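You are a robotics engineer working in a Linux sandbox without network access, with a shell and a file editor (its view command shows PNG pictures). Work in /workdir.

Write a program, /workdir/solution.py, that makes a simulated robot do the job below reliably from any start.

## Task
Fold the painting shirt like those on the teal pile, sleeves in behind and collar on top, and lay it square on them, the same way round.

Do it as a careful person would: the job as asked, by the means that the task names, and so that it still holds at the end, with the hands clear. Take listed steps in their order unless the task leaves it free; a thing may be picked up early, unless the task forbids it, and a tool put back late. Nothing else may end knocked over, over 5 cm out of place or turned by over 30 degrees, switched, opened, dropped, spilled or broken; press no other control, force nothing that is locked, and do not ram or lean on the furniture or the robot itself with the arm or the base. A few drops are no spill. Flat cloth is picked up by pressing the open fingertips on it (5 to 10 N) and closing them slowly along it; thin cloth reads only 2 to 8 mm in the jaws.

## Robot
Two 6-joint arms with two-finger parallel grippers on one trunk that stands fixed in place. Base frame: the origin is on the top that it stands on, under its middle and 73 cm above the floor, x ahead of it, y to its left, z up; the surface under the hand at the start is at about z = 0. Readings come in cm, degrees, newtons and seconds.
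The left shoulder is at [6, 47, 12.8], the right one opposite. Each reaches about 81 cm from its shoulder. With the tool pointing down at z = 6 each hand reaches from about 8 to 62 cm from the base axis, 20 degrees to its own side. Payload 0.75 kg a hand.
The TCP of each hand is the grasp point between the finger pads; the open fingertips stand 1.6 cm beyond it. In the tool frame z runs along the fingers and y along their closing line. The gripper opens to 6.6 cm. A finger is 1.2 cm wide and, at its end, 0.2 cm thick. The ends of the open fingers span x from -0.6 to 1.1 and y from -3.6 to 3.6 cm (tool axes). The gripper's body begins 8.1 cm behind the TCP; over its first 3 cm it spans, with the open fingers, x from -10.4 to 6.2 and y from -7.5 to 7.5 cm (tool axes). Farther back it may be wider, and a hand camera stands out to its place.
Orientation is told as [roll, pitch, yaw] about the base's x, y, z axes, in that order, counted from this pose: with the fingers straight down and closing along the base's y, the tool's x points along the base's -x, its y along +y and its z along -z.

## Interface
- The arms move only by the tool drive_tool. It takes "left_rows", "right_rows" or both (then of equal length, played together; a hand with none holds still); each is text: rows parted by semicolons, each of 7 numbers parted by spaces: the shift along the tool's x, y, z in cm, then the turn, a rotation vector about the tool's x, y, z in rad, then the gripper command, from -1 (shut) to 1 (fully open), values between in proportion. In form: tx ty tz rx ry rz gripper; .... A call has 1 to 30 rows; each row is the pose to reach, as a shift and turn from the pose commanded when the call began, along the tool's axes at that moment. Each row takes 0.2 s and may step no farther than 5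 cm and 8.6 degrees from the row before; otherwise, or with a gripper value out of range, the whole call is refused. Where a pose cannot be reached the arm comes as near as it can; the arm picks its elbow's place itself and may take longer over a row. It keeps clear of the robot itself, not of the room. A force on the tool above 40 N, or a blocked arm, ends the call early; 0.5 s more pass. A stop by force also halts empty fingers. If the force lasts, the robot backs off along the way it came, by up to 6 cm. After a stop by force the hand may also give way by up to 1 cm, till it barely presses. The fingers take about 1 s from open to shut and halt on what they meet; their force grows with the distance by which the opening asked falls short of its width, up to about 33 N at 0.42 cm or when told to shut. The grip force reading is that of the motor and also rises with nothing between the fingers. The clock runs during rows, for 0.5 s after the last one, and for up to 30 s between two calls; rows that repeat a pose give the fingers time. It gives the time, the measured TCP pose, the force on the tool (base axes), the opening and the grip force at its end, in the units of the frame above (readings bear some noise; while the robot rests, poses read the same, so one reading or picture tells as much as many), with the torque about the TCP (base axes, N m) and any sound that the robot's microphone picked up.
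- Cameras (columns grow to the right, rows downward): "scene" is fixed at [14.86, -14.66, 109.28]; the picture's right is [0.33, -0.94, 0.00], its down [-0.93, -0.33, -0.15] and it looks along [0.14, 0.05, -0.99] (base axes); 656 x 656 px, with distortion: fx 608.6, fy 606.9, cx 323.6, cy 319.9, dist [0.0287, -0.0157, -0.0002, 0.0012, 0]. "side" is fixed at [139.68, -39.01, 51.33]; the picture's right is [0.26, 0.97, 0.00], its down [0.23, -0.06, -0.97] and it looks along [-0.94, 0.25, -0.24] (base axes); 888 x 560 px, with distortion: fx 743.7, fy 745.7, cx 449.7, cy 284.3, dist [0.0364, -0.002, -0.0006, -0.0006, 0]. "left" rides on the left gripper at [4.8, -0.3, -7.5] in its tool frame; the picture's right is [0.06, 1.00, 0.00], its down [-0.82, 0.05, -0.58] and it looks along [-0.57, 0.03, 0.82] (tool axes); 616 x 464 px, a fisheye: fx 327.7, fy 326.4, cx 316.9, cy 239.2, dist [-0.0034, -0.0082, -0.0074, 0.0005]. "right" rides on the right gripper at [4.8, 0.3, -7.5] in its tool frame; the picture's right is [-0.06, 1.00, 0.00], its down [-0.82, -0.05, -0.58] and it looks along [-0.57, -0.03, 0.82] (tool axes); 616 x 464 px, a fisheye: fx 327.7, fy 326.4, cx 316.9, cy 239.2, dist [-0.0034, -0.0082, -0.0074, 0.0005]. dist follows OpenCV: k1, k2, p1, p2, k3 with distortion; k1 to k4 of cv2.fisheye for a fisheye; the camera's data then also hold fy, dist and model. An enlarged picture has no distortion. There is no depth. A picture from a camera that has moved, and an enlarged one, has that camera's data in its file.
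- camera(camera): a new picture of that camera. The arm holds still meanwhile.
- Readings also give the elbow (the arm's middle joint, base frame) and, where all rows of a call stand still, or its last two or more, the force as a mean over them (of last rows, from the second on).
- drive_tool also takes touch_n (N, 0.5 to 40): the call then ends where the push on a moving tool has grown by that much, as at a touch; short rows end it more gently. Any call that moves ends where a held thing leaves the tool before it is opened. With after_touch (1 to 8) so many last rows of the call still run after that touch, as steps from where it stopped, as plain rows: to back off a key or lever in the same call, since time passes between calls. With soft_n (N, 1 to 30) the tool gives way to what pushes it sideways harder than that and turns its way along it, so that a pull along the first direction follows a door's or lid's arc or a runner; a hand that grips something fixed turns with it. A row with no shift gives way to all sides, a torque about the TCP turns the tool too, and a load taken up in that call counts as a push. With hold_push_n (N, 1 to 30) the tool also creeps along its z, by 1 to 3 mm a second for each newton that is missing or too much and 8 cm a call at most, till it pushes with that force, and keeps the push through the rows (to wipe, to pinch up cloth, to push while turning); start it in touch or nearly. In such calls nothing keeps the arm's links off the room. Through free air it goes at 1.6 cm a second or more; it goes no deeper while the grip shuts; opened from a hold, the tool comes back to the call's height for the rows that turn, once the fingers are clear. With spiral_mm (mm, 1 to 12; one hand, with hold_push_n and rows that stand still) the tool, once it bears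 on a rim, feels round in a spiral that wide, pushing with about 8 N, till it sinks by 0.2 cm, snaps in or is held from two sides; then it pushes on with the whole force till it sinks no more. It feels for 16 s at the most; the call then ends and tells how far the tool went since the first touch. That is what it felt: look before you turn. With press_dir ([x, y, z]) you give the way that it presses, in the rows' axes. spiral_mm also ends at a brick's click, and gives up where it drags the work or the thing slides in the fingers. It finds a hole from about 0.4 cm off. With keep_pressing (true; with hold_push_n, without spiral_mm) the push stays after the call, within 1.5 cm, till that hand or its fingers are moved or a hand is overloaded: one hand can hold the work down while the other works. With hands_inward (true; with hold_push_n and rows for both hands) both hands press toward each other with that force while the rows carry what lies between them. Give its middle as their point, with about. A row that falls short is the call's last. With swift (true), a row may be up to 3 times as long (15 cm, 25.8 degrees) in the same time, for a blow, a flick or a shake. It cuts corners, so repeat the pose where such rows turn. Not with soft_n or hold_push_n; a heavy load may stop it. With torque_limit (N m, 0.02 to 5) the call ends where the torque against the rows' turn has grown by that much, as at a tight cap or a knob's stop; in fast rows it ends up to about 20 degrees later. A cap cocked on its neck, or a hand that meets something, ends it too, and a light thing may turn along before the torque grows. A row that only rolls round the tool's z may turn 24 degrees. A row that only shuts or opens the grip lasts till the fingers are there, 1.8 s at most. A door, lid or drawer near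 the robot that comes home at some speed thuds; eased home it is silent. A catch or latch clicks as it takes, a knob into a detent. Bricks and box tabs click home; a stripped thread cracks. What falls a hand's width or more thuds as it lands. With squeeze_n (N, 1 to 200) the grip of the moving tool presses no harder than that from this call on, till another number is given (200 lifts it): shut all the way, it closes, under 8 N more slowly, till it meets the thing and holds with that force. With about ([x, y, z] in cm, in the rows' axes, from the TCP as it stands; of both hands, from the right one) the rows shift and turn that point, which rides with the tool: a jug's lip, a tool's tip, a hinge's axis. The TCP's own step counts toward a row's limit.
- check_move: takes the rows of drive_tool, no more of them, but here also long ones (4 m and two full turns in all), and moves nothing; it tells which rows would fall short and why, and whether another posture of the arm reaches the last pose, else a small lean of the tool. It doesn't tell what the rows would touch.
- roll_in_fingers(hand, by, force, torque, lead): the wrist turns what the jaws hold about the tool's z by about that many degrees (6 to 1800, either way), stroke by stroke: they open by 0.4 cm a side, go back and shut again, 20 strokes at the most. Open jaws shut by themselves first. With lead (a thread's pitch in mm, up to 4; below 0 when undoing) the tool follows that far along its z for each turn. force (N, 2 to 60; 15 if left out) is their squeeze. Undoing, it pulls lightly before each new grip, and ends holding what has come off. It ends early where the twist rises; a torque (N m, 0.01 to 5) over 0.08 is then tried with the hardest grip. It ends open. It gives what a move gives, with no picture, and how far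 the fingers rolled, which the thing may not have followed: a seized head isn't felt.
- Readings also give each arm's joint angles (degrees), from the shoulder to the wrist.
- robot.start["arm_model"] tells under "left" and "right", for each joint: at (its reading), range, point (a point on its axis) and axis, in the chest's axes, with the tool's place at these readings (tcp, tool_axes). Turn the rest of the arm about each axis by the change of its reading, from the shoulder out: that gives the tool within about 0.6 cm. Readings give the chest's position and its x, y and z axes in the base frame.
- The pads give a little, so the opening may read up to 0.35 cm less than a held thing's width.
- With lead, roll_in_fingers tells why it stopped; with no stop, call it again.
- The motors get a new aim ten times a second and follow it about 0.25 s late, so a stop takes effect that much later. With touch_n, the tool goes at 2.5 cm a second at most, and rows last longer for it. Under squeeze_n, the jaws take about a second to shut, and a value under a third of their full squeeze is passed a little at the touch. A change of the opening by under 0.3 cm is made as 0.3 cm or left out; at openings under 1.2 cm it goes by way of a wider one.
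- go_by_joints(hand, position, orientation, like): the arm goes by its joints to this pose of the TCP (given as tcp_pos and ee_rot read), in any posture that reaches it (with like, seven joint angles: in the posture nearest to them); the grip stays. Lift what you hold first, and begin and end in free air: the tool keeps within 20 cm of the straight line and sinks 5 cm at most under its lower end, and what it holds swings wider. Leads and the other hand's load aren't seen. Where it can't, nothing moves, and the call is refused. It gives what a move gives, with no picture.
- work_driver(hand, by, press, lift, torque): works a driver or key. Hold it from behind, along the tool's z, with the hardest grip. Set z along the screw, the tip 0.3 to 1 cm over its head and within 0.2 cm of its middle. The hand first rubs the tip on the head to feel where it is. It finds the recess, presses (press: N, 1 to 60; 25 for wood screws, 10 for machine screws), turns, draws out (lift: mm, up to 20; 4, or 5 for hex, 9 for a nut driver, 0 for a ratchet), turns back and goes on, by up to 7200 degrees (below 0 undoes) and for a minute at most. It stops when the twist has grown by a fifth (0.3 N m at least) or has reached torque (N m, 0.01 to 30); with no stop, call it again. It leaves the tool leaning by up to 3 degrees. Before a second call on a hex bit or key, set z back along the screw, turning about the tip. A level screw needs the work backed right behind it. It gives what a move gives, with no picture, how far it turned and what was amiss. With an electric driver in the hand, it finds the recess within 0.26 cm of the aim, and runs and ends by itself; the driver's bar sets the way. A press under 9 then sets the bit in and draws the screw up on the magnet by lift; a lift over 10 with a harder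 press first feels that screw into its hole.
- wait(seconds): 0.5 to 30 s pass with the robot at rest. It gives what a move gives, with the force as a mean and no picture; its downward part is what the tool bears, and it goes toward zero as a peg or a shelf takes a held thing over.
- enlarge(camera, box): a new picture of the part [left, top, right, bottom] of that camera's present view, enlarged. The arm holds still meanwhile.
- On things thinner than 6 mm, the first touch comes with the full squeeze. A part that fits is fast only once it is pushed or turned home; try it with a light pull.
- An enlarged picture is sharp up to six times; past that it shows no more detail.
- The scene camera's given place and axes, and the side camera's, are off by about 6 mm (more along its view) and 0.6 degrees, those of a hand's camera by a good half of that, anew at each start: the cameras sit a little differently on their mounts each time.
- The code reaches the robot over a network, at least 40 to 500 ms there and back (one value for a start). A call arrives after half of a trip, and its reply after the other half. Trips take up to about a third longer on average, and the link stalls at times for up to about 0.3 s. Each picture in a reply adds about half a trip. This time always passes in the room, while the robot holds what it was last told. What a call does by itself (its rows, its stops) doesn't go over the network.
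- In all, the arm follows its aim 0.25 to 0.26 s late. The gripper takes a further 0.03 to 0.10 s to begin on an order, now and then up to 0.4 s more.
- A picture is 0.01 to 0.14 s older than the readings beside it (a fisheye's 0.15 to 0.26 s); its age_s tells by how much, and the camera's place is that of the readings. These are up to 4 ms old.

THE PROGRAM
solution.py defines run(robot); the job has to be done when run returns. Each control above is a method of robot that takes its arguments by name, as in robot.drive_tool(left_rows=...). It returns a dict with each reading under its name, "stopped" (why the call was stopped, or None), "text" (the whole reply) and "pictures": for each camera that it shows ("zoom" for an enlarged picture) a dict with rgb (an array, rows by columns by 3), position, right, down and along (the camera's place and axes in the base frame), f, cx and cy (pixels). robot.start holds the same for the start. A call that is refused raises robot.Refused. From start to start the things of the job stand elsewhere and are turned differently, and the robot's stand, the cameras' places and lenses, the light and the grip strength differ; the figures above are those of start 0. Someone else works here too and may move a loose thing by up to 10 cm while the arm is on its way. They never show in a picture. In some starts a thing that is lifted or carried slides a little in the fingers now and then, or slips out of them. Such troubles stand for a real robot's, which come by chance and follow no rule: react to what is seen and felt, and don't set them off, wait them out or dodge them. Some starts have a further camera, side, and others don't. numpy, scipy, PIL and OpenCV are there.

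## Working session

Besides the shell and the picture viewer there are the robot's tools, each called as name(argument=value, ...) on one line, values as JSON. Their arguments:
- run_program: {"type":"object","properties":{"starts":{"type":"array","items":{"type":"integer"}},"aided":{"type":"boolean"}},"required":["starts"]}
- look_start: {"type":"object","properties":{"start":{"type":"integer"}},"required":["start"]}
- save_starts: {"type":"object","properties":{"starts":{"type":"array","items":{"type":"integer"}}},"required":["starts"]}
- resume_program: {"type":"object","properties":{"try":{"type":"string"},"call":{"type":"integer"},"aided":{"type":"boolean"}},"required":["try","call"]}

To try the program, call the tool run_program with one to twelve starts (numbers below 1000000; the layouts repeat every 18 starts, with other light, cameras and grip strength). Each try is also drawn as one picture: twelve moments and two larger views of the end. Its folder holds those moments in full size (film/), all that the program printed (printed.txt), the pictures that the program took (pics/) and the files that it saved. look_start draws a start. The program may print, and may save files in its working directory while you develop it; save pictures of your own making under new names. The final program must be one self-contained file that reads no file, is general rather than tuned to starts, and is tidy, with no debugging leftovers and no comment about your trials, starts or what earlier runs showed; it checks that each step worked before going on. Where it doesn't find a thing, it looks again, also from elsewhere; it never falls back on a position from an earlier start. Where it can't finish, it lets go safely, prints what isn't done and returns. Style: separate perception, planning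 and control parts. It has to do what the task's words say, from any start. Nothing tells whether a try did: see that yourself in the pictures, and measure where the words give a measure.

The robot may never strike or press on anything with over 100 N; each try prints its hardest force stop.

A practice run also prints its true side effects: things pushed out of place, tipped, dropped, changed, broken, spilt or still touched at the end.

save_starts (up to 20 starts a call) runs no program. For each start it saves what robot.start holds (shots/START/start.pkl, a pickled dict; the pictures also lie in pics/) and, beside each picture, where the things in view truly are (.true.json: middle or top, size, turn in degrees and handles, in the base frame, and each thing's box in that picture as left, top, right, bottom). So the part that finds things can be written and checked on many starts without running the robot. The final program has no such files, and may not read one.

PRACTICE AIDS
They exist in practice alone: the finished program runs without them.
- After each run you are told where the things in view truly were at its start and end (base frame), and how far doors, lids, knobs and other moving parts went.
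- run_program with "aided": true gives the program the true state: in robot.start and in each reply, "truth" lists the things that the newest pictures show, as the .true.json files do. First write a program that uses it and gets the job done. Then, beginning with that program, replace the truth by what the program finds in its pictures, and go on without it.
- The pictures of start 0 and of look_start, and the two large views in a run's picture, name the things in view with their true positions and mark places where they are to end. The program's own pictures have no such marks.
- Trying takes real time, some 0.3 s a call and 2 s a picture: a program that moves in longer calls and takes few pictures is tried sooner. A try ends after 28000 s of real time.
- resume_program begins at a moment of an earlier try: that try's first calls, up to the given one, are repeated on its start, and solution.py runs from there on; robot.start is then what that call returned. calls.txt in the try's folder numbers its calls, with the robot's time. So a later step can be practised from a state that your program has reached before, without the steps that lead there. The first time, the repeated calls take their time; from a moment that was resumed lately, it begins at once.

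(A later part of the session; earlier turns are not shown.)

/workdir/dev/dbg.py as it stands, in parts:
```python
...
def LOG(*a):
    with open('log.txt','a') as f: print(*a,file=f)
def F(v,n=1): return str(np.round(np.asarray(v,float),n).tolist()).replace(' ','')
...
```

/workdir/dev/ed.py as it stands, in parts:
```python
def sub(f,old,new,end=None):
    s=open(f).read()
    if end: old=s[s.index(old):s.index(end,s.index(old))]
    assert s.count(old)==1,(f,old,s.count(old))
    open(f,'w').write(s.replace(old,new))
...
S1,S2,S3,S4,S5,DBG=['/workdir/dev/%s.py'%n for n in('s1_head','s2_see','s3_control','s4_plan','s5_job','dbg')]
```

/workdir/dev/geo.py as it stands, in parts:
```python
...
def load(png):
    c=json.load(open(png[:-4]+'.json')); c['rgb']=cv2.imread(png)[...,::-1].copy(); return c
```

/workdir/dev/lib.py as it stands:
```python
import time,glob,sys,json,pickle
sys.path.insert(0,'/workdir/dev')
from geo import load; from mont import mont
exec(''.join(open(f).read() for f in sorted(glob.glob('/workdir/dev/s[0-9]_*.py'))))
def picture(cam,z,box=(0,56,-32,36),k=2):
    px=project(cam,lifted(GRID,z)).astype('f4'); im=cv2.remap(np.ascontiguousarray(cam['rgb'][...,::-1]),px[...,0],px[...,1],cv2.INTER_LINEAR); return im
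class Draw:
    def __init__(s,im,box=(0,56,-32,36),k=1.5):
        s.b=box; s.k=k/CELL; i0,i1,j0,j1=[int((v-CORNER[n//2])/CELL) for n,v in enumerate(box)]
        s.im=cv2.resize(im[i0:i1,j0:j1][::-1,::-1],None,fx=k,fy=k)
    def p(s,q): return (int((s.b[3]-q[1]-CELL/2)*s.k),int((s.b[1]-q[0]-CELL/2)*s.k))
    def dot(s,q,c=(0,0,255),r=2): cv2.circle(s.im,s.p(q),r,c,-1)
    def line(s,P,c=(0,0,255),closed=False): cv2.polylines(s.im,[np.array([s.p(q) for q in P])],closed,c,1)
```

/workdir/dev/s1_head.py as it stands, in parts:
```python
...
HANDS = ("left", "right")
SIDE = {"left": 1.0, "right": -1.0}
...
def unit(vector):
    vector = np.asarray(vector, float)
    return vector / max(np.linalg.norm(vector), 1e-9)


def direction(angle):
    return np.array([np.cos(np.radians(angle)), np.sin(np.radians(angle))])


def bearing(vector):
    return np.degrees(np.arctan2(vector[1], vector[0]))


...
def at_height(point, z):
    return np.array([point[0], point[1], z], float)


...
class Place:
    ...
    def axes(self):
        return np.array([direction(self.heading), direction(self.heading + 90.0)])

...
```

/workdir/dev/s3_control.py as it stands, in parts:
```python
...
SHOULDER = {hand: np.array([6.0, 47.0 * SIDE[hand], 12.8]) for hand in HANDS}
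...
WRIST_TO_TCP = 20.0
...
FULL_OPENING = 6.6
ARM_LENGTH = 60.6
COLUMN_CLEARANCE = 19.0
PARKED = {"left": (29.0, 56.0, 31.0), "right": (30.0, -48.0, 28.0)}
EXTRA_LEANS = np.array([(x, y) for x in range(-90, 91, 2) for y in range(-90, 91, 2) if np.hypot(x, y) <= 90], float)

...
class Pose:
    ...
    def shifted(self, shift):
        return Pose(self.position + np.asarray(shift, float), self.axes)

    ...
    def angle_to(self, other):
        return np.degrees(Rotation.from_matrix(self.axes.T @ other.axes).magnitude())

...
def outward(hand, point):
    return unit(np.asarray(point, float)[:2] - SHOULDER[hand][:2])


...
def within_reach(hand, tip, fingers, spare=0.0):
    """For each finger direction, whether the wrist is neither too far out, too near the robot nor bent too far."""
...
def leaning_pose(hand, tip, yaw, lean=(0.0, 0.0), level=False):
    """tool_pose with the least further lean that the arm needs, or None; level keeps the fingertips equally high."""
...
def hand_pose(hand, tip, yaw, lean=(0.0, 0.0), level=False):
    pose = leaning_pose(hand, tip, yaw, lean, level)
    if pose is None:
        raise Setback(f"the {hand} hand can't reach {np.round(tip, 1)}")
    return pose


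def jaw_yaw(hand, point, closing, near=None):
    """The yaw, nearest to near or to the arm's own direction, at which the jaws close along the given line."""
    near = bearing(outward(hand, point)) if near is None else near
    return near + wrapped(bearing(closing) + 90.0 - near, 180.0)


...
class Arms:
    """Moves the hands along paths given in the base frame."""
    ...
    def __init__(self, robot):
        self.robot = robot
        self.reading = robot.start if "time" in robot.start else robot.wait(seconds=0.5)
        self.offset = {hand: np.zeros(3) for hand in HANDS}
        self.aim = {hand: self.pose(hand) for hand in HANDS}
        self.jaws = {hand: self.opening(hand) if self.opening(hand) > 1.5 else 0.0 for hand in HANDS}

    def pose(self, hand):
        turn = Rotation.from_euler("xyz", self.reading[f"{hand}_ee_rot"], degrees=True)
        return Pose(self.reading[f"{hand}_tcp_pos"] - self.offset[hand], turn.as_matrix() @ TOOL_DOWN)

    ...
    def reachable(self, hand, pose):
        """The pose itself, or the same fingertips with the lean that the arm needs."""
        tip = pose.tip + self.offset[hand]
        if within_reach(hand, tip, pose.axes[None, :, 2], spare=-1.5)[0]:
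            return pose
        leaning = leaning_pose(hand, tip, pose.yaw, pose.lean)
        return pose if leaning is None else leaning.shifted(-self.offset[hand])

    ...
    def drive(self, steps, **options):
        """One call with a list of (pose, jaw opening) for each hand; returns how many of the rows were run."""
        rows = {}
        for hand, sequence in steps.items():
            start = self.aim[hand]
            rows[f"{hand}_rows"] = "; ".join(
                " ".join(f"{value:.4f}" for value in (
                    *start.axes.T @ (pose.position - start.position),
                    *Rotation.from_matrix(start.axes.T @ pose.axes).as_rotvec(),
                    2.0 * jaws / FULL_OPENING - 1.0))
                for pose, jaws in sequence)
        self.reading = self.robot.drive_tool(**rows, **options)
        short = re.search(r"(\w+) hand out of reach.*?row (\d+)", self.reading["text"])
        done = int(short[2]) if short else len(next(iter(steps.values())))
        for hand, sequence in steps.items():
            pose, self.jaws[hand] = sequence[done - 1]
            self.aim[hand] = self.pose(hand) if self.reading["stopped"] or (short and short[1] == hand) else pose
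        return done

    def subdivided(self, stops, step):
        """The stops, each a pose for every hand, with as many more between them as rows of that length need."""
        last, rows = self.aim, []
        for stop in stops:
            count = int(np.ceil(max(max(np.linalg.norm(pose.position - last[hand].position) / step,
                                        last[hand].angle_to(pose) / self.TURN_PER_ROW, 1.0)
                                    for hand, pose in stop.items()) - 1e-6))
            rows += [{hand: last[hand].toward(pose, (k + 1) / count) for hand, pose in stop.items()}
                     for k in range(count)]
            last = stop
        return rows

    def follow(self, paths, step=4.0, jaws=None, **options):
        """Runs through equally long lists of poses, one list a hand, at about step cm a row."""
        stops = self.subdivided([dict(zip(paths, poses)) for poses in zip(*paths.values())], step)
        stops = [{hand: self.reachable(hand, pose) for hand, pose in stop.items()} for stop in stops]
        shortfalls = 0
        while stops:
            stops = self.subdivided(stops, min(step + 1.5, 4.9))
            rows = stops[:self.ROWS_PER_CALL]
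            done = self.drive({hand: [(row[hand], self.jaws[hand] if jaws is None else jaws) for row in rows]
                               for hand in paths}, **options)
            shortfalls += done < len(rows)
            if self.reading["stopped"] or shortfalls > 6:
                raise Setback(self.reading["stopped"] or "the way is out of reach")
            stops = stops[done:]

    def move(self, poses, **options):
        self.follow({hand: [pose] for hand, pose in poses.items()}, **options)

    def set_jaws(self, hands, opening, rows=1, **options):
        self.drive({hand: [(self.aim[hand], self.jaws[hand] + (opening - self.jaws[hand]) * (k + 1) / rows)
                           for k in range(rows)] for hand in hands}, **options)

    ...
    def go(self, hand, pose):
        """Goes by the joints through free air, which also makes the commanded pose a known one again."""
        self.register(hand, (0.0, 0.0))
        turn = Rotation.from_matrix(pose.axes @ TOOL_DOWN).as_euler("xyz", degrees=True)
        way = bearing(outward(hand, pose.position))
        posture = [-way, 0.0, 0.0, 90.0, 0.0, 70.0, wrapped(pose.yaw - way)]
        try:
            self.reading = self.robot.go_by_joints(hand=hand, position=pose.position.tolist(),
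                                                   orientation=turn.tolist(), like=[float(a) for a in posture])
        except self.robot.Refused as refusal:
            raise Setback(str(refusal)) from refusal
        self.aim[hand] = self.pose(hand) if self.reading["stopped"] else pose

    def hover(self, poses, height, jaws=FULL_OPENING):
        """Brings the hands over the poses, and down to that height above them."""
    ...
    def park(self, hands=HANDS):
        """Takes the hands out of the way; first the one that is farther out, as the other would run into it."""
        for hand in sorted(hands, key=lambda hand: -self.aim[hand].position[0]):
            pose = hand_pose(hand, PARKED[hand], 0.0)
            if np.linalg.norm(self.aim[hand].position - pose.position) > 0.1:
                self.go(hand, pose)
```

```bash
cd /workdir && sed -n '1,/== fold_side/p' runs/047_start1/log.txt | grep "drive #\|==" | cut -c1-200; sed -n '/== fold_in_half/,$p' runs/047_start1/log.txt | grep "drive #\|==" | cut -c1-200 | head -44
```

```text
    drive #3 t4.0 n1  l tip[29.3,56.1,30.5] err[0.4,0.1,-0.6] F[6.0,2.0,5.0] o0.00 r tip[30.2,-48.0,27.2] err[0.2,-0.0,-0.8] F[2.0,-0.0,-2.0] o0.00 
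    drive #14 t32.2 n1  l tip[29.3,56.1,30.1] err[0.4,0.1,-0.9] F[1.0,-1.0,-4.0] o6.57 r tip[30.2,-48.0,27.2] err[0.2,0.0,-0.8] F[1.0,0.0,-4.0] o6.60 
== draw_apart #16 t32 real 40
    drive #18 t36.0 n4  l tip[36.3,16.0,4.4] err[-0.2,0.1,-0.1] F[0.0,-1.0,3.0] o6.57 
    drive #20 t37.1 n2  l tip[36.5,16.2,2.5] err[0.0,0.3,-0.5] F[2.0,-2.0,2.0] o4.95 
    drive #21 t38.1 n2  l tip[36.4,16.0,0.8] err[-0.1,0.3,-0.2] F[2.0,-2.0,4.0] o4.95 
    drive #22 t39.7 n5 6.0 l tip[36.5,15.9,0.3] err[-0.0,0.2,-0.7] F[2.0,-2.0,19.0] o5.01 
    drive #23 t41.0 n4 6.0 l tip[35.4,18.0,0.3] err[-0.1,-0.0,-0.7] F[6.0,-8.0,7.0] o0.30 
    drive #24 t46.0 n22  l tip[27.6,-18.3,1.2] err[-0.3,0.6,-0.3] F[-3.0,14.0,1.0] o0.21 
    drive #25 t47.4 n2  l tip[27.7,-18.4,1.0] err[-0.3,0.6,-0.5] F[-3.0,10.0,2.0] o3.99 
    drive #26 t49.1 n6  l tip[28.0,-19.6,7.9] err[-0.0,0.4,-3.5] F[1.0,-0.0,-5.0] o3.99 
== lay_out #28 t52 real 151
    drive #31 t57.2 n4  l tip[38.0,16.0,4.3] err[-0.3,0.2,-0.2] F[1.0,-1.0,4.0] o6.60 r tip[32.9,-14.0,4.8] err[-0.0,-0.0,0.3] F[1.0,1.0,3.0] o6.60 
    drive #34 t58.4 n2  l tip[38.2,16.0,2.7] err[-0.1,0.2,-0.3] F[1.0,-1.0,3.0] o4.59 r tip[33.0,-14.1,2.7] err[0.1,-0.1,-0.3] F[2.0,2.0,3.0] o4.59 
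    drive #35 t59.4 n2  l tip[38.3,15.7,0.9] err[-0.0,0.1,-0.1] F[0.0,-2.0,3.0] o4.59 r tip[33.0,-14.0,1.0] err[0.1,-0.1,-0.0] F[2.0,2.0,3.0] o4.59 
    drive #36 t61.0 n5 6.0 l tip[38.4,15.6,0.4] err[0.0,0.0,-0.6] F[-0.0,0.0,13.0] o4.62 r tip[33.0,-13.9,0.3] err[0.2,0.0,-0.8] F[-0.0,0.0,16.0] o4.59 
    drive #37 t62.3 n4 6.0 l tip[36.6,15.1,0.3] err[0.4,0.2,-0.7] F[8.0,-6.0,9.0] o0.36 r tip[31.5,-12.9,0.2] err[0.6,-0.3,-0.8] F[5.0,1.0,11.0] o0.48 
    drive #38 t66.3 n16  l tip[44.6,14.4,44.6] err[0.6,-0.9,-1.4] F[5.0,-6.0,6.0] o0.36 r tip[44.7,-14.2,44.6] err[0.8,1.1,-1.3] F[7.0,9.0,10.0] o0.45 
    drive #39 t72.9 n30  l tip[16.5,13.3,2.0] err[0.1,-0.0,0.9] F[0.0,-1.0,2.0] o0.36 r tip[16.9,-13.3,1.7] err[0.4,-0.0,0.5] F[1.0,3.0,2.0] o0.42 
    drive #40 t73.7 n1  l tip[14.4,15.3,1.8] err[0.1,-0.0,0.8] F[1.0,-3.0,0.0] o0.36 r tip[14.9,-15.2,1.4] err[0.6,0.1,0.4] F[1.0,3.0,2.0] o0.42 
    drive #41 t75.1 n2  l tip[14.1,15.5,1.7] err[-0.2,0.2,0.7] F[0.0,3.0,-1.0] o2.55 r tip[14.7,-15.4,1.4] err[0.4,-0.1,0.4] F[0.0,-1.0,1.0] o2.61 
    drive #42 t76.9 n6  l tip[11.0,18.1,8.8] err[-0.3,0.3,-0.2] F[-0.0,-1.0,-5.0] o2.55 r tip[11.4,-17.9,8.5] err[0.1,-0.2,-0.5] F[0.0,0.0,-6.0] o2.61 
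== lay_out #45 t82 real 350
    drive #48 t88.4 n4  l tip[12.4,15.7,4.7] err[-0.0,-0.0,0.2] F[0.0,-0.0,4.0] o6.54 r tip[12.7,-15.9,4.7] err[-0.1,-0.3,0.2] F[-0.0,-0.0,4.0] o6.60 
    drive #51 t89.7 n2  l tip[12.5,15.7,3.0] err[0.0,0.1,0.0] F[-0.0,-0.0,4.0] o4.56 r tip[12.8,-15.7,3.0] err[-0.0,-0.1,-0.0] F[1.0,2.0,3.0] o4.59 
    drive #52 t90.6 n2  l tip[12.5,15.6,1.2] err[0.1,0.0,0.2] F[0.0,-1.0,4.0] o4.56 r tip[12.8,-15.5,1.1] err[-0.0,-0.1,0.1] F[1.0,1.0,5.0] o4.59 
    drive #53 t92.2 n5 6.0 l tip[12.5,15.3,0.5] err[0.1,-0.3,-0.5] F[0.0,3.0,14.0] o4.53 r tip[12.8,-15.2,0.2] err[0.0,0.2,-0.8] F[1.0,-2.0,13.0] o4.59 
    drive #54 t93.6 n4 6.0 l tip[14.1,14.7,0.6] err[-0.4,-0.1,-0.4] F[-6.0,7.0,11.0] o0.24 r tip[14.4,-14.5,0.2] err[-0.5,0.1,-0.8] F[-5.0,-7.0,11.0] o0.24 
    drive #55 t97.8 n18  l tip[44.4,14.5,44.2] err[0.5,-0.8,-1.7] F[8.0,-8.0,10.0] o0.24 r tip[44.4,-14.2,44.0] err[0.4,1.1,-1.9] F[1.0,1.0,-3.0] o0.24 
    drive #56 t104.4 n30  l tip[14.5,15.0,0.5] err[0.2,-0.3,-0.5] F[3.0,-8.0,-1.0] o0.24 r tip[14.3,-14.9,1.0] err[-0.0,0.4,0.0] F[1.0,2.0,1.0] o0.24 
    drive #57 t110.3 n2  l tip[14.3,15.3,0.5] err[0.0,-0.1,-0.5] F[2.0,-6.0,-1.0] o2.55 r tip[14.1,-15.2,0.9] err[-0.2,0.1,-0.1] F[0.0,-0.0,1.0] o2.64 
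    drive #58 t112.1 n6  l tip[11.0,18.1,8.2] err[-0.3,0.3,-0.8] F[0.0,-0.0,-6.0] o2.55 r tip[11.0,-18.0,8.2] err[-0.2,-0.2,-0.8] F[-0.0,1.0,-6.0] o2.64 
== fold_side #61 t117 real 535
== fold_in_half #111 t212 real 1140
    drive #117 t223.1 n4  l tip[7.5,10.1,4.6] err[-0.2,0.2,0.1] F[1.0,-0.0,3.0] o6.60 r tip[9.1,-4.6,4.5] err[0.0,-0.0,0.0] F[1.0,2.0,5.0] o6.60 
    drive #120 t224.4 n2  l tip[7.6,10.0,2.8] err[-0.2,0.2,-0.2] F[-2.0,3.0,4.0] o4.59 r tip[9.1,-4.5,2.9] err[0.0,-0.0,-0.1] F[1.0,1.0,3.0] o4.59 
    drive #121 t225.4 n2  l tip[7.7,9.5,1.5] err[-0.2,-0.2,0.5] F[0.0,1.0,10.0] o4.59 r tip[9.1,-4.7,1.1] err[0.1,-0.1,0.1] F[2.0,2.0,4.0] o4.59 
    drive #122 t226.9 n5 6.0 l tip[7.7,9.4,1.5] err[-0.2,-0.3,0.5] F[-0.0,2.0,12.0] o4.59 r tip[9.0,-4.4,0.8] err[0.0,0.1,-0.2] F[2.0,-5.0,9.0] o4.59 
    drive #123 t228.3 n4 6.0 l tip[9.5,8.9,1.5] err[-0.5,-0.0,0.5] F[-6.0,7.0,12.0] o0.27 r tip[10.5,-3.1,0.8] err[-0.5,0.3,-0.2] F[-5.0,-9.0,10.0] o0.24 
    drive #124 t233.7 n24  l tip[48.9,11.8,1.8] err[-0.7,0.2,-0.5] F[-9.0,5.0,2.0] o0.18 r tip[49.4,-0.4,1.6] err[-0.9,-0.0,-0.6] F[-11.0,-8.0,2.0] o0.24 
    drive #125 t234.5 n1  l tip[49.7,11.5,1.8] err[-0.6,0.1,-0.5] F[-10.0,5.0,2.0] o0.18 r tip[50.2,-0.3,1.7] err[-0.8,0.1,-0.6] F[-12.0,-9.0,2.0] o0.24 
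    drive #126 t240.5 n2  l tip[49.8,11.6,1.7] err[-0.4,0.2,-0.6] F[-9.0,4.0,2.0] o2.22 r tip[50.4,-0.5,1.5] err[-0.5,-0.1,-0.8] F[-2.0,-2.0,1.0] o2.16 
    drive #127 t242.3 n6  l tip[52.6,12.4,7.2] err[-0.5,0.2,-3.1] F[-1.0,0.0,-6.0] o2.25 r tip[53.4,-0.8,6.5] err[-0.6,-0.0,-3.7] F[-1.0,0.0,-5.0] o2.16 
== dock_pile #127 t242 real 1317
    drive #133 t250.5 n5  l tip[30.6,61.8,1.5] err[0.2,0.0,0.3] F[0.0,1.0,4.0] o6.57 
    drive #134 t255.9 n24  l tip[25.2,46.2,0.9] err[-0.3,-0.1,-0.3] F[-4.0,-2.0,-2.0] o6.57 
    drive #135 t257.0 n3  l tip[25.2,46.4,11.5] err[-0.3,0.1,-0.7] F[1.0,0.0,-5.0] o6.57 
    drive #139 t263.6 n5  l tip[19.8,26.6,1.2] err[-0.1,0.0,-0.0] F[-1.0,-2.0,4.0] o6.57 
    drive #140 t268.9 n24  l tip[39.0,25.9,0.8] err[-0.1,0.4,-0.4] F[-6.0,6.0,0.0] o6.57 
    drive #141 t270.1 n3  l tip[39.0,25.9,10.2] err[-0.1,0.4,-2.0] F[-0.0,-0.0,-5.0] o6.57 
    drive #145 t275.9 n5  l tip[46.7,57.0,1.0] err[-0.0,0.1,-0.2] F[2.0,1.0,4.0] o6.57 
    drive #146 t278.9 n12  l tip[40.4,53.4,0.9] err[-0.2,-0.2,-0.3] F[-8.0,-3.0,1.0] o6.57 
    drive #147 t280.1 n3  l tip[40.2,53.4,10.6] err[-0.3,-0.2,-1.6] F[1.0,-0.0,-4.0] o6.57 
    drive #151 t285.1 n5  l tip[25.7,42.0,1.5] err[0.1,-0.1,0.3] F[0.0,-1.0,2.0] o6.57 
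    drive #152 t288.1 n12  l tip[27.3,39.0,0.8] err[0.1,-0.0,-0.4] F[7.0,-3.0,-3.0] o6.57 
    drive #153 t289.3 n3  l tip[27.0,39.1,11.4] err[-0.3,0.1,-0.8] F[2.0,0.0,-4.0] o6.57 
== lay_on_pile #155 t291 real 1391
    drive #158 t295.9 n4  l tip[31.8,3.7,4.5] err[0.0,0.1,-0.0] F[1.0,-1.0,4.0] o6.57 
    drive #160 t296.9 n2  l tip[31.7,3.9,1.6] err[-0.1,0.3,-1.4] F[5.0,-7.0,-0.0] o4.98 
    drive #161 t297.9 n2  l tip[31.8,3.3,1.0] err[-0.0,0.0,-0.1] F[1.0,-2.0,4.0] o4.98 
    drive #162 t299.5 n5 6.0 l tip[31.9,3.2,0.4] err[0.0,-0.1,-0.6] F[2.0,-2.0,16.0] o4.98 
    drive #163 t301.1 n4 6.0 l tip[33.8,3.3,0.5] err[-0.6,-0.3,-0.5] F[-6.0,3.0,9.0] o0.33 
    drive #164 t307.7 n30  l tip[28.5,20.6,1.7] err[-0.4,0.1,-0.1] F[-5.0,6.0,0.0] o0.30 
    drive #165 t309.0 n4  l tip[33.3,19.5,1.5] err[-0.4,0.2,-0.3] F[-5.0,5.0,-0.0] o0.30 
    drive #166 t309.8 n1  l tip[33.5,19.4,1.5] err[-0.4,0.2,-0.3] F[-6.0,6.0,0.0] o0.30 
    drive #168 t313.8 n16  l tip[43.1,44.6,6.1] err[-0.7,-0.3,0.1] F[-8.0,-1.0,-0.0] o0.30 
    drive #169 t314.6 n1  l tip[43.8,45.0,6.0] err[-0.5,-0.2,0.0] F[-8.0,-1.0,-1.0] o0.30 
    drive #171 t315.7 n2  l tip[44.4,46.4,5.9] err[-0.5,-0.2,-0.1] F[-8.0,1.0,-0.0] o2.97 
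    drive #172 t317.3 n5  l tip[44.7,46.4,13.6] err[-0.1,-0.2,-1.4] F[1.0,1.0,-4.0] o2.97 
    drive #175 t321.3 n1  l tip[35.5,39.5,35.6] err[-0.1,-0.0,-0.4] F[-7.0,3.0,-8.0] o6.57 
== return_pile #177 t323 real 1575
    drive #180 t326.5 n5  l tip[51.6,28.6,0.9] err[-0.2,-0.0,-0.3] F[2.0,-1.0,3.0] o6.57 
    drive #181 t333.1 n30  l tip[25.3,36.0,1.0] err[-0.4,0.4,-0.2] F[-5.0,5.0,0.0] o6.57 
    drive #182 t334.2 n3  l tip[25.4,35.9,11.3] err[-0.2,0.2,-0.9] F[1.0,-0.0,-5.0] o6.57 
    drive #186 t340.0 n5  l tip[50.3,46.7,1.2] err[-0.1,-0.1,0.0] F[1.0,0.0,2.0] o6.57 
    drive #187 t342.9 n12  l tip[46.8,49.5,0.7] err[-0.5,0.0,-0.5] F[-8.0,0.0,-0.0] o6.57 
    drive #188 t344.1 n3  l tip[47.1,49.4,10.0] err[-0.2,-0.1,-2.2] F[0.0,0.0,-4.0] o6.57 
```

```bash
cd /workdir
cat dev/build.sh; python3 - <<'EOF'
import pickle
s=pickle.load(open('/workdir/shots/0/start.pkl','rb'))
m=s['arm_model']['left']
print(m if not isinstance(m,dict) else {k:v for k,v in m.items()})
EOF
cat > dev/exp.py <<'EOF'
def experiment(robot):
    A=Arms(robot); A.park(); rng=np.random.default_rng(int(abs(robot.start['right_tcp_pos'][0])*100)); data=[]
    for k in range(7):
        base={}
        for h in HANDS:
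            while True:
                tip=np.array([rng.uniform(10,50),SIDE[h]*rng.uniform(-8,35),rng.uniform(16,22)])
                if k%2==(h=='left'): tip=np.array([rng.uniform(25,48),SIDE[h]*rng.uniform(35,45),rng.uniform(18,24)])
                p=leaning_pose(h,tip,bearing(outward(h,tip))+rng.uniform(-70,70),outward(h,tip)*rng.uniform(0,25))
                if p is not None and within_reach(h,tip,p.axes[None,:,2],2.5)[0]: break
            base[h]=p
        try:
            A.park()
            for h in HANDS: A.go(h,base[h])
            for j in range(9):
                before=dict(A.aim); d=rng.normal(size=3); d[2]*=0.8
                d=unit(d)*rng.uniform(2,5) if j>1 else np.array([0,0,4.0-6*j])
                A.move({h:A.reachable(h,base[h].shifted(d*[1,SIDE[h],1])) for h in HANDS},step=2.0)
                for h in HANDS: data.append((h,before[h].position,before[h].axes,A.aim[h].position,A.aim[h].axes,A.pose(h).position,A.pose(h).axes,A.reading[h+'_joint angles'],A.reading[h+'_contact_force'],k,j))
                if j==0:
                    A.reading=robot.wait(seconds=1.0); LOG('after wait',*[F(A.pose(h).position-A.aim[h].position) for h in HANDS])
        except Setback as e: LOG('setback',e)
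    pickle.dump(data,open('slack.pkl','wb'))
EOF
dev/build.sh dev/exp.py
```

```text
#!/bin/bash
# build.sh expfile : solution.py = parts + debug + experiment
cd /workdir; cat dev/s[0-9]_*.py dev/dbg.py $1 > solution.py; python3 -m py_compile solution.py && date
{'at': [25.49, -22.41, 0.0, 90.26, -0.03, 112.5, 25.44], 'range': [[-175.0, 175.0], [-104.0, 70.0], [0.0, 0.0], [2.0, 178.0], [-175.0, 175.0], [-105.0, 126.0], [-175.0, 175.0]], 'point': [[6.0, 47.0, -4.8], [6.0, 47.0, 0.0], [6.0, 47.0, 0.0], [0.64, 49.55, 30.01], [17.36, 41.58, 37.55], [25.72, 37.59, 41.32], [25.67, 37.63, 30.85]], 'axis': [[0.0, 0.0, -1.0], [0.4304, 0.9026, 0.0], [0.0, 0.0, 0.0], [0.4304, 0.9026, 0.0], [-0.836, 0.3986, -0.3771], [0.4302, 0.9027, 0.0005], [0.0052, -0.003, 1.0]], 'slides': [False, False, False, False, False, False, False], 'tcp': [25.63, 37.66, 21.35], 'tool_axes': [[-1.0, 0.0, 0.0044], [0.0, 1.0, 0.003], [-0.0044, 0.003, -1.0]]}
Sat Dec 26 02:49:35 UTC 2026
```

run_program(starts=[0,1,2,3], aided=true)

```text
start 0: the program ran to its end; ended at 154 s after 98 calls; force stops 0; side effects: none; picture: runs/048_start0/film.png
truly, at the start (base frame, cm): teal painting shirt middle [31.2, 23.9, 3.2], its own corners (two of the hem, then the upper outer ends) [[23.6, 21.7, 0.1], [30.5, 24.1, 0.1], [38.2, 15.3, 0.1], [24.2, 30.2, 0.1]], the middle of its top edge [39.9, 23.5, 0.5], 20% lying open; folded teal shirt middle [34.0, 47.7, 3.1], turned 104.0 degrees; folded teal shirt middle [33.0, 46.5, 1.0], turned 101.0 degrees
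truly, at the end (base frame, cm): teal painting shirt middle [31.2, 23.9, 3.2], its own corners (two of the hem, then the upper outer ends) [[23.6, 21.7, 0.1], [30.5, 24.1, 0.1], [38.2, 15.3, 0.1], [24.2, 30.2, 0.1]], the middle of its top edge [39.9, 23.5, 0.5], 20% lying open; folded teal shirt middle [34.0, 47.7, 3.1], turned 104.0 degrees; folded teal shirt middle [33.0, 46.5, 1.0], turned 101.0 degrees

start 1: the program ran to its end; ended at 135 s after 98 calls; force stops 0; side effects: none; picture: runs/048_start1/film.png
truly, at the start (base frame, cm): teal painting shirt middle [30.0, 26.1, 3.2], its own corners (two of the hem, then the upper outer ends) [[22.1, 25.6, 0.1], [29.3, 26.5, 0.1], [35.0, 16.3, 0.1], [24.4, 33.8, 0.1]], the middle of its top edge [38.4, 23.9, 0.5], 20% lying open; folded teal shirt middle [30.8, 48.1, 3.1], turned 82.0 degrees; folded teal shirt middle [29.8, 48.5, 1.0], turned 79.0 degrees
truly, at the end (base frame, cm): teal painting shirt middle [30.0, 26.1, 3.2], its own corners (two of the hem, then the upper outer ends) [[22.1, 25.6, 0.1], [29.3, 26.5, 0.1], [35.0, 16.3, 0.1], [24.4, 33.8, 0.1]], the middle of its top edge [38.4, 23.9, 0.5], 20% lying open; folded teal shirt middle [30.8, 48.1, 3.1], turned 82.0 degrees; folded teal shirt middle [29.8, 48.5, 1.0], turned 79.0 degrees

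start 2: the program ran to its end; ended at 136 s after 98 calls; force stops 0; side effects: none; picture: runs/048_start2/film.png
truly, at the start (base frame, cm): teal painting shirt middle [16.0, 6.2, 3.2], its own corners (two of the hem, then the upper outer ends) [[8.3, 4.5, 0.1], [15.3, 6.4, 0.1], [22.5, -2.8, 0.1], [9.4, 12.9, 0.1]], the middle of its top edge [24.7, 5.3, 0.5], 20% lying open; folded teal shirt middle [31.0, 43.1, 3.1], turned 78.0 degrees; folded teal shirt middle [30.0, 43.3, 1.0], turned 75.0 degrees
truly, at the end (base frame, cm): teal painting shirt middle [16.0, 6.2, 3.2], its own corners (two of the hem, then the upper outer ends) [[8.3, 4.5, 0.1], [15.3, 6.4, 0.1], [22.5, -2.8, 0.1], [9.4, 12.9, 0.1]], the middle of its top edge [24.7, 5.3, 0.5], 20% lying open; folded teal shirt middle [31.0, 43.1, 3.1], turned 78.0 degrees; folded teal shirt middle [30.0, 43.3, 1.0], turned 75.0 degrees

start 3: the program ran to its end; ended at 136 s after 98 calls; force stops 0; side effects: none; picture: runs/048_start3/film.png
truly, at the start (base frame, cm): teal painting shirt middle [25.5, 18.0, 3.2], its own corners (two of the hem, then the upper outer ends) [[17.6, 19.1, 0.1], [24.9, 18.4, 0.1], [28.4, 7.3, 0.1], [21.6, 26.6, 0.1]], the middle of its top edge [33.2, 14.1, 0.5], 21% lying open; folded teal shirt middle [39.3, 34.9, 3.1], turned 84.0 degrees; folded teal shirt middle [38.3, 35.2, 1.0], turned 81.0 degrees
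truly, at the end (base frame, cm): teal painting shirt middle [25.5, 18.0, 3.2], its own corners (two of the hem, then the upper outer ends) [[17.6, 19.1, 0.1], [24.9, 18.4, 0.1], [28.4, 7.3, 0.1], [21.6, 26.6, 0.1]], the middle of its top edge [33.2, 14.1, 0.5], 21% lying open; folded teal shirt middle [39.3, 34.9, 3.1], turned 84.0 degrees; folded teal shirt middle [38.3, 35.2, 1.0], turned 81.0 degrees
```

```bash
cd /workdir && grep "after wait\|setback" runs/048_start0/log.txt | head; cat > dev/t6.py <<'EOF'
from lib import *
def joints(hand,pos,axes):
    w=pos-20*axes[:,2]-SHOULDER[hand]; n=np.linalg.norm(w); half=np.arccos(min(n/60.8,1)); s=np.arctan2(np.hypot(*w[:2]),w[2])
    return np.degrees([np.arctan2(w[1],w[0]),s-half,2*half])
R=[]
for s in range(4):
    for h,p0,a0,p1,a1,pm,am,q,F,k,j in pickle.load(open('/workdir/runs/048_start%d/slack.pkl'%s,'rb')):
        q0,q1,qm=joints(h,p0,a0),joints(h,p1,a1),joints(h,pm,am)
        R.append((s,h=='left',*(q1-q0),*(qm-q1),*q1,*(pm-p1),np.hypot(*(p1-SHOULDER[h])[:2]),Pose(p1,a1).angle_to(Pose(pm,am)),q[1],q[3],j))
R=np.array(R,float); np.set_printoptions(precision=2,suppress=True,linewidth=160)
print('check q2,q4',(R[:,16]-R[:,9]-R[:,6]).mean(),(R[:,17]-R[:,10]-R[:,7]).mean(),'rot err',np.percentile(R[:,15],[50,90]))
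for j in range(3):
    print('joint',j)
    for lo,hi in ((-99,-6),(-6,-3),(-3,-1.5),(-1.5,0),(0,1.5),(1.5,3),(3,6),(6,99)):
        m=(R[:,2+j]>lo)&(R[:,2+j]<=hi); print('  d',lo,hi,m.sum(),'err %.2f sd %.2f'%(R[m,5+j].mean(),R[m,5+j].std()))
    for s in range(4):
        print('   start',s,*['%.2f/%.2f'%(R[m&(R[:,2+j]<-3),5+j].mean(),R[m&(R[:,2+j]>3),5+j].mean()) for l in (1,0) for m in [(R[:,0]==s)&(R[:,1]==l)]])
    for lo,hi in ((0,40),(40,50),(50,58),(58,99)):
        m=(R[:,14]>lo)&(R[:,14]<=hi); print('   r',lo,hi,'%.2f/%.2f'%(R[m&(R[:,2+j]<-3),5+j].mean(),R[m&(R[:,2+j]>3),5+j].mean()))
print('pos err rms',np.sqrt((R[:,11:14]**2).mean(0)))
EOF
cd dev && python3 t6.py 2>&1 | grep -v Warn
```

```text
after wait [0.1,0.1,-0.5] [-0.1,-0.1,-0.5]
after wait [0.0,0.0,-0.8] [-0.0,-0.2,-0.4]
after wait [-0.1,0.1,-0.9] [0.0,0.0,-0.8]
after wait [-0.0,0.0,-0.5] [-0.0,-0.0,-0.9]
after wait [-0.1,0.1,-0.5] [-0.2,-0.1,-0.6]
after wait [-0.0,0.0,-0.6] [-0.1,-0.0,-1.0]
after wait [-0.0,0.1,-1.2] [0.0,0.1,-0.9]
  m=(R[:,14]>lo)&(R[:,14]<=hi); print('   r',lo,hi,'%.2f/%.2f'%(R[m&(R[:,2+j]<-3),5+j].mean(),R[m&(R[:,2+j]>3),5+j].mean()))
  ret = ret.dtype.type(ret / rcount)
check q2,q4 -10.391564392885849 10.850441986294005 rot err [1.03 2.05]
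joint 0
  d -99 -6 58 err 0.33 sd 0.21
  d -6 -3 46 err 0.22 sd 0.14
  d -3 -1.5 40 err 0.24 sd 0.13
  d -1.5 0 160 err 0.04 sd 0.15
  d 0 1.5 46 err -0.09 sd 0.17
  d 1.5 3 44 err -0.17 sd 0.13
  d 3 6 59 err -0.20 sd 0.14
  d 6 99 51 err -0.28 sd 0.21
   start 0 0.29/-0.29 0.24/-0.25
   start 1 0.28/-0.23 0.31/-0.10
   start 2 0.21/-0.29 0.31/-0.23
   start 3 0.31/-0.24 0.28/-0.26
   r 0 40 0.30/-0.25
   r 40 50 0.20/-0.20
   r 50 58 0.22/-0.20
   r 58 99 nan/nan
joint 1
  d -99 -6 56 err 1.69 sd 0.48
  d -6 -3 63 err 1.60 sd 0.54
  d -3 -1.5 39 err 1.59 sd 0.52
  d -1.5 0 94 err 0.93 sd 0.48
  d 0 1.5 90 err 0.20 sd 0.41
  d 1.5 3 43 err -0.03 sd 0.22
  d 3 6 75 err -0.14 sd 0.22
  d 6 99 44 err -0.12 sd 0.20
   start 0 1.65/-0.14 1.57/-0.20
   start 1 1.97/-0.19 1.53/-0.17
   start 2 1.61/-0.08 1.44/-0.13
   start 3 1.69/-0.14 1.65/-0.06
   r 0 40 1.43/-0.23
   r 40 50 2.29/0.05
   r 50 58 2.60/0.13
   r 58 99 nan/nan
joint 2
  d -99 -6 127 err 1.00 sd 0.20
  d -6 -3 61 err 0.92 sd 0.20
  d -3 -1.5 35 err 0.83 sd 0.19
  d -1.5 0 31 err 0.64 sd 0.27
  d 0 1.5 29 err 0.13 sd 0.21
  d 1.5 3 28 err -0.11 sd 0.18
  d 3 6 72 err -0.12 sd 0.18
  d 6 99 121 err -0.16 sd 0.20
   start 0 0.99/-0.09 0.97/-0.22
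   start 1 0.90/-0.24 1.03/-0.14
   start 2 1.03/-0.12 0.98/-0.09
   start 3 0.96/-0.12 0.97/-0.16
   r 0 40 0.98/-0.13
   r 40 50 0.98/-0.19
   r 50 58 0.94/-0.55
   r 58 99 nan/nan
pos err rms [0.21 0.17 0.83]
```

```bash
cd /workdir/dev && cat >> t6.py <<'EOF'
span=np.sin(np.radians(R[:,9]))*30.4+np.sin(np.radians(R[:,9]+R[:,10]))*30.4
for sel,name in ((R[:,3]<-3,'up'),(R[:,3]>3,'down')):
    for X in (np.c_[R[:,14]],np.c_[span],np.c_[span,np.ones(len(R))],np.c_[span,R[:,14],np.ones(len(R))]):
        c=np.linalg.lstsq(X[sel],R[sel,6],rcond=None)[0]; print(name,c.round(4).tolist(),(X[sel]@c-R[sel,6]).std().round(2))
print(np.percentile(span,[5,50,95]))
EOF
python3 t6.py 2>&1 | tail -9; cat ed.py
```

```text
up [0.0501] 0.2
up [0.0572] 0.16
up [0.0553, 0.061] 0.16
up [0.0473, 0.0088, -0.0023] 0.15
down [-0.0026] 0.22
down [-0.0025] 0.23
down [0.0156, -0.6133] 0.15
down [0.0257, -0.011, -0.5365] 0.15
[17.02 29.45 44.16]
def sub(f,old,new,end=None):
    s=open(f).read()
    if end: old=s[s.index(old):s.index(end,s.index(old))]
    assert s.count(old)==1,(f,old,s.count(old))
    open(f,'w').write(s.replace(old,new))
def tail(f,start,new):
    s=open(f).read(); open(f,'w').write(s[:s.index(start)]+new)
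S1,S2,S3,S4,S5,DBG=['/workdir/dev/%s.py'%n for n in('s1_head','s2_see','s3_control','s4_plan','s5_job','dbg')]
```

```bash
cd /workdir/dev && python3 - <<'EOF'
from ed import *
sub(S3,'''def jaw_yaw(hand, point''','''def arm_joints(hand, pose):
    """How far the shoulder and the elbow are bent, and how far out the wrist is."""
    arm = pose.position - WRIST_TO_TCP * pose.axes[:, 2] - SHOULDER[hand]
    half, span = np.arccos(min(np.linalg.norm(arm) / ARM_LENGTH, 1.0)), np.linalg.norm(arm[:2])
    return np.degrees([np.arctan2(span, arm[2]) - half, 2.0 * half]), span


@dataclass(frozen=True)
class Slack:
    """Friction holds the shoulder and the elbow back while they lift, so the command has to lead the hand."""
    lifting: tuple = (0.0, 0.0)
    lead: tuple = (0.0, 0.0, 0.0)

    def after(self, hand, last, pose):
        (bends, span), radial = arm_joints(hand, pose), at_height(outward(hand, pose.position), 0.0)
        lifting = np.clip(self.lifting + (arm_joints(hand, last)[0] - bends) / 0.8, 0.0, 1.0)
        lags = np.radians([0.0156 * span - 0.6, -0.15] + lifting * [0.0414 * span + 0.6, 1.1])
        elbow = SHOULDER[hand] + ARM_LENGTH / 2 * np.dot(direction(bends[0]), [[0.0, 0.0, 1.0], radial])
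        change = np.cross(np.cross(radial, [0.0, 0.0, 1.0]), lags @ (pose.position - [SHOULDER[hand], elbow])) - self.lead
        room = max(LONGEST_ROW - np.linalg.norm(pose.position - last.position), 0.0)
        return Slack(lifting, self.lead + unit(change) * min(np.linalg.norm(change), room))


def jaw_yaw(hand, point''')
sub(S3,'COLUMN_CLEARANCE = 19.0\n','COLUMN_CLEARANCE = 19.0\nLONGEST_ROW = 4.9\n')
sub(S3,'''        self.aim = {hand: self.pose(hand) for hand in HANDS}
''','''        self.aim = {hand: self.pose(hand) for hand in HANDS}
        self.slack = {hand: Slack() for hand in HANDS}
''')
sub(S3,'''        rows = {}
        for hand, sequence in steps.items():''','''        rows, slacks = {}, {}
        for hand, sequence in steps.items():
            last, slack = self.aim[hand], self.slack[hand]
            start, numbers, slacks[hand] = last.shifted(slack.lead), [], []
            for pose, jaws in sequence:
                slack, last = slack if "hold_push_n" in options else slack.after(hand, last, pose), pose
                slacks[hand].append(slack)
                numbers.append((*start.axes.T @ (pose.position + slack.lead - start.position),
                                *Rotation.from_matrix(start.axes.T @ pose.axes).as_rotvec(),
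                                2.0 * jaws / FULL_OPENING - 1.0))
            rows[f"{hand}_rows"] = "; ".join(" ".join(f"{value:.4f}" for value in row) for row in numbers)
        self.reading = self.robot.drive_tool(**rows, **options)
        short = re.search(r"(\\w+) hand out of reach.*?row (\\d+)", self.reading["text"])
        done = int(short[2]) if short else len(next(iter(steps.values())))
        for hand, sequence in steps.items():
            (self.aim[hand], self.jaws[hand]), self.slack[hand] = sequence[done - 1], slacks[hand][done - 1]
            if self.reading["stopped"] or (short and short[1] == hand):
                self.aim[hand], self.slack[hand] = self.pose(hand), Slack()
        return done

''',end='    def subdivided')
sub(S3,'min(step + 1.5, 4.9)','min(step + 1.5, LONGEST_ROW)')
sub(S3,'''        self.aim[hand] = self.pose(hand) if self.reading["stopped"] else pose

    def hover''','''        self.aim[hand], self.slack[hand] = self.pose(hand) if self.reading["stopped"] else pose, Slack()

    def hover''')
EOF
cat > exp.py <<'EOF'
def experiment(robot):
    A=Arms(robot); A.park()
    for h,tip,yaw,lean in (('right',(44,-10),60,(0,0)),('right',(45,-2),28,(15,22)),('right',(9,-12),25,(-24,8)),('right',(30,-30),25,(0,0)),('right',(16,-14),0,(0,0))):
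        p=hand_pose(h,at_height(tip,0),yaw,lean); LOG('##',tip,F(p.lean))
        A.hover({h:p},4.5); A.move({h:p.shifted([0,0,1.0])},step=1.5,jaws=4.6)
        A.set_jaws([h],4.6,5,hold_push_n=7,press_dir=(p.axes.T@[0,0,-1.0]).tolist())
        if tip[0]==45: LOG(A.reading['text'])
        A.set_jaws([h],0,4,hold_push_n=7,press_dir=(p.axes.T@[0,0,-1.0]).tolist())
        if tip[0]==45: LOG(A.reading['text'])
        for z in (2,3,5,8): A.move({h:p.shifted([0,0,z])},step=1.5)
        A.go(h,p.shifted([0,0,8]))
        for d in ([0,0,2],[0,0,6],[0,-4,7],[0,-8,5],[0,-9,2],[0,-4,2],[0,0,2],[-5,0,2],[0,0,3]): A.move({h:p.shifted(d)},step=1.5)
        A.move({h:p.shifted([0,0,14])})
EOF
./build.sh dev/exp.py
```

```text
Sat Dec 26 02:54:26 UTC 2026
```

run_program(starts=[0,1], aided=true)

```text
start 0: the program ran to its end; ended at 152 s after 102 calls; force stops 0; side effects: none; picture: runs/049_start0/film.png
truly, at the start (base frame, cm): teal painting shirt middle [31.2, 23.9, 3.2], its own corners (two of the hem, then the upper outer ends) [[23.6, 21.7, 0.1], [30.5, 24.1, 0.1], [38.2, 15.3, 0.1], [24.2, 30.2, 0.1]], the middle of its top edge [39.9, 23.5, 0.5], 20% lying open; folded teal shirt middle [34.0, 47.7, 3.1], turned 104.0 degrees; folded teal shirt middle [33.0, 46.5, 1.0], turned 101.0 degrees
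truly, at the end (base frame, cm): teal painting shirt middle [31.2, 23.9, 3.2], its own corners (two of the hem, then the upper outer ends) [[23.6, 21.7, 0.1], [30.5, 24.1, 0.1], [38.2, 15.3, 0.1], [24.2, 30.2, 0.1]], the middle of its top edge [39.9, 23.5, 0.5], 20% lying open; folded teal shirt middle [34.0, 47.7, 3.1], turned 104.0 degrees; folded teal shirt middle [33.0, 46.5, 1.0], turned 101.0 degrees

start 1: the program ran to its end; ended at 127 s after 102 calls; force stops 0; side effects: none; picture: runs/049_start1/film.png
truly, at the start (base frame, cm): teal painting shirt middle [30.0, 26.1, 3.2], its own corners (two of the hem, then the upper outer ends) [[22.1, 25.6, 0.1], [29.3, 26.5, 0.1], [35.0, 16.3, 0.1], [24.4, 33.8, 0.1]], the middle of its top edge [38.4, 23.9, 0.5], 20% lying open; folded teal shirt middle [30.8, 48.1, 3.1], turned 82.0 degrees; folded teal shirt middle [29.8, 48.5, 1.0], turned 79.0 degrees
truly, at the end (base frame, cm): teal painting shirt middle [30.0, 26.1, 3.2], its own corners (two of the hem, then the upper outer ends) [[22.1, 25.6, 0.1], [29.3, 26.5, 0.1], [35.0, 16.3, 0.1], [24.4, 33.8, 0.1]], the middle of its top edge [38.4, 23.9, 0.5], 20% lying open; folded teal shirt middle [30.8, 48.1, 3.1], turned 82.0 degrees; folded teal shirt middle [29.8, 48.5, 1.0], turned 79.0 degrees
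```

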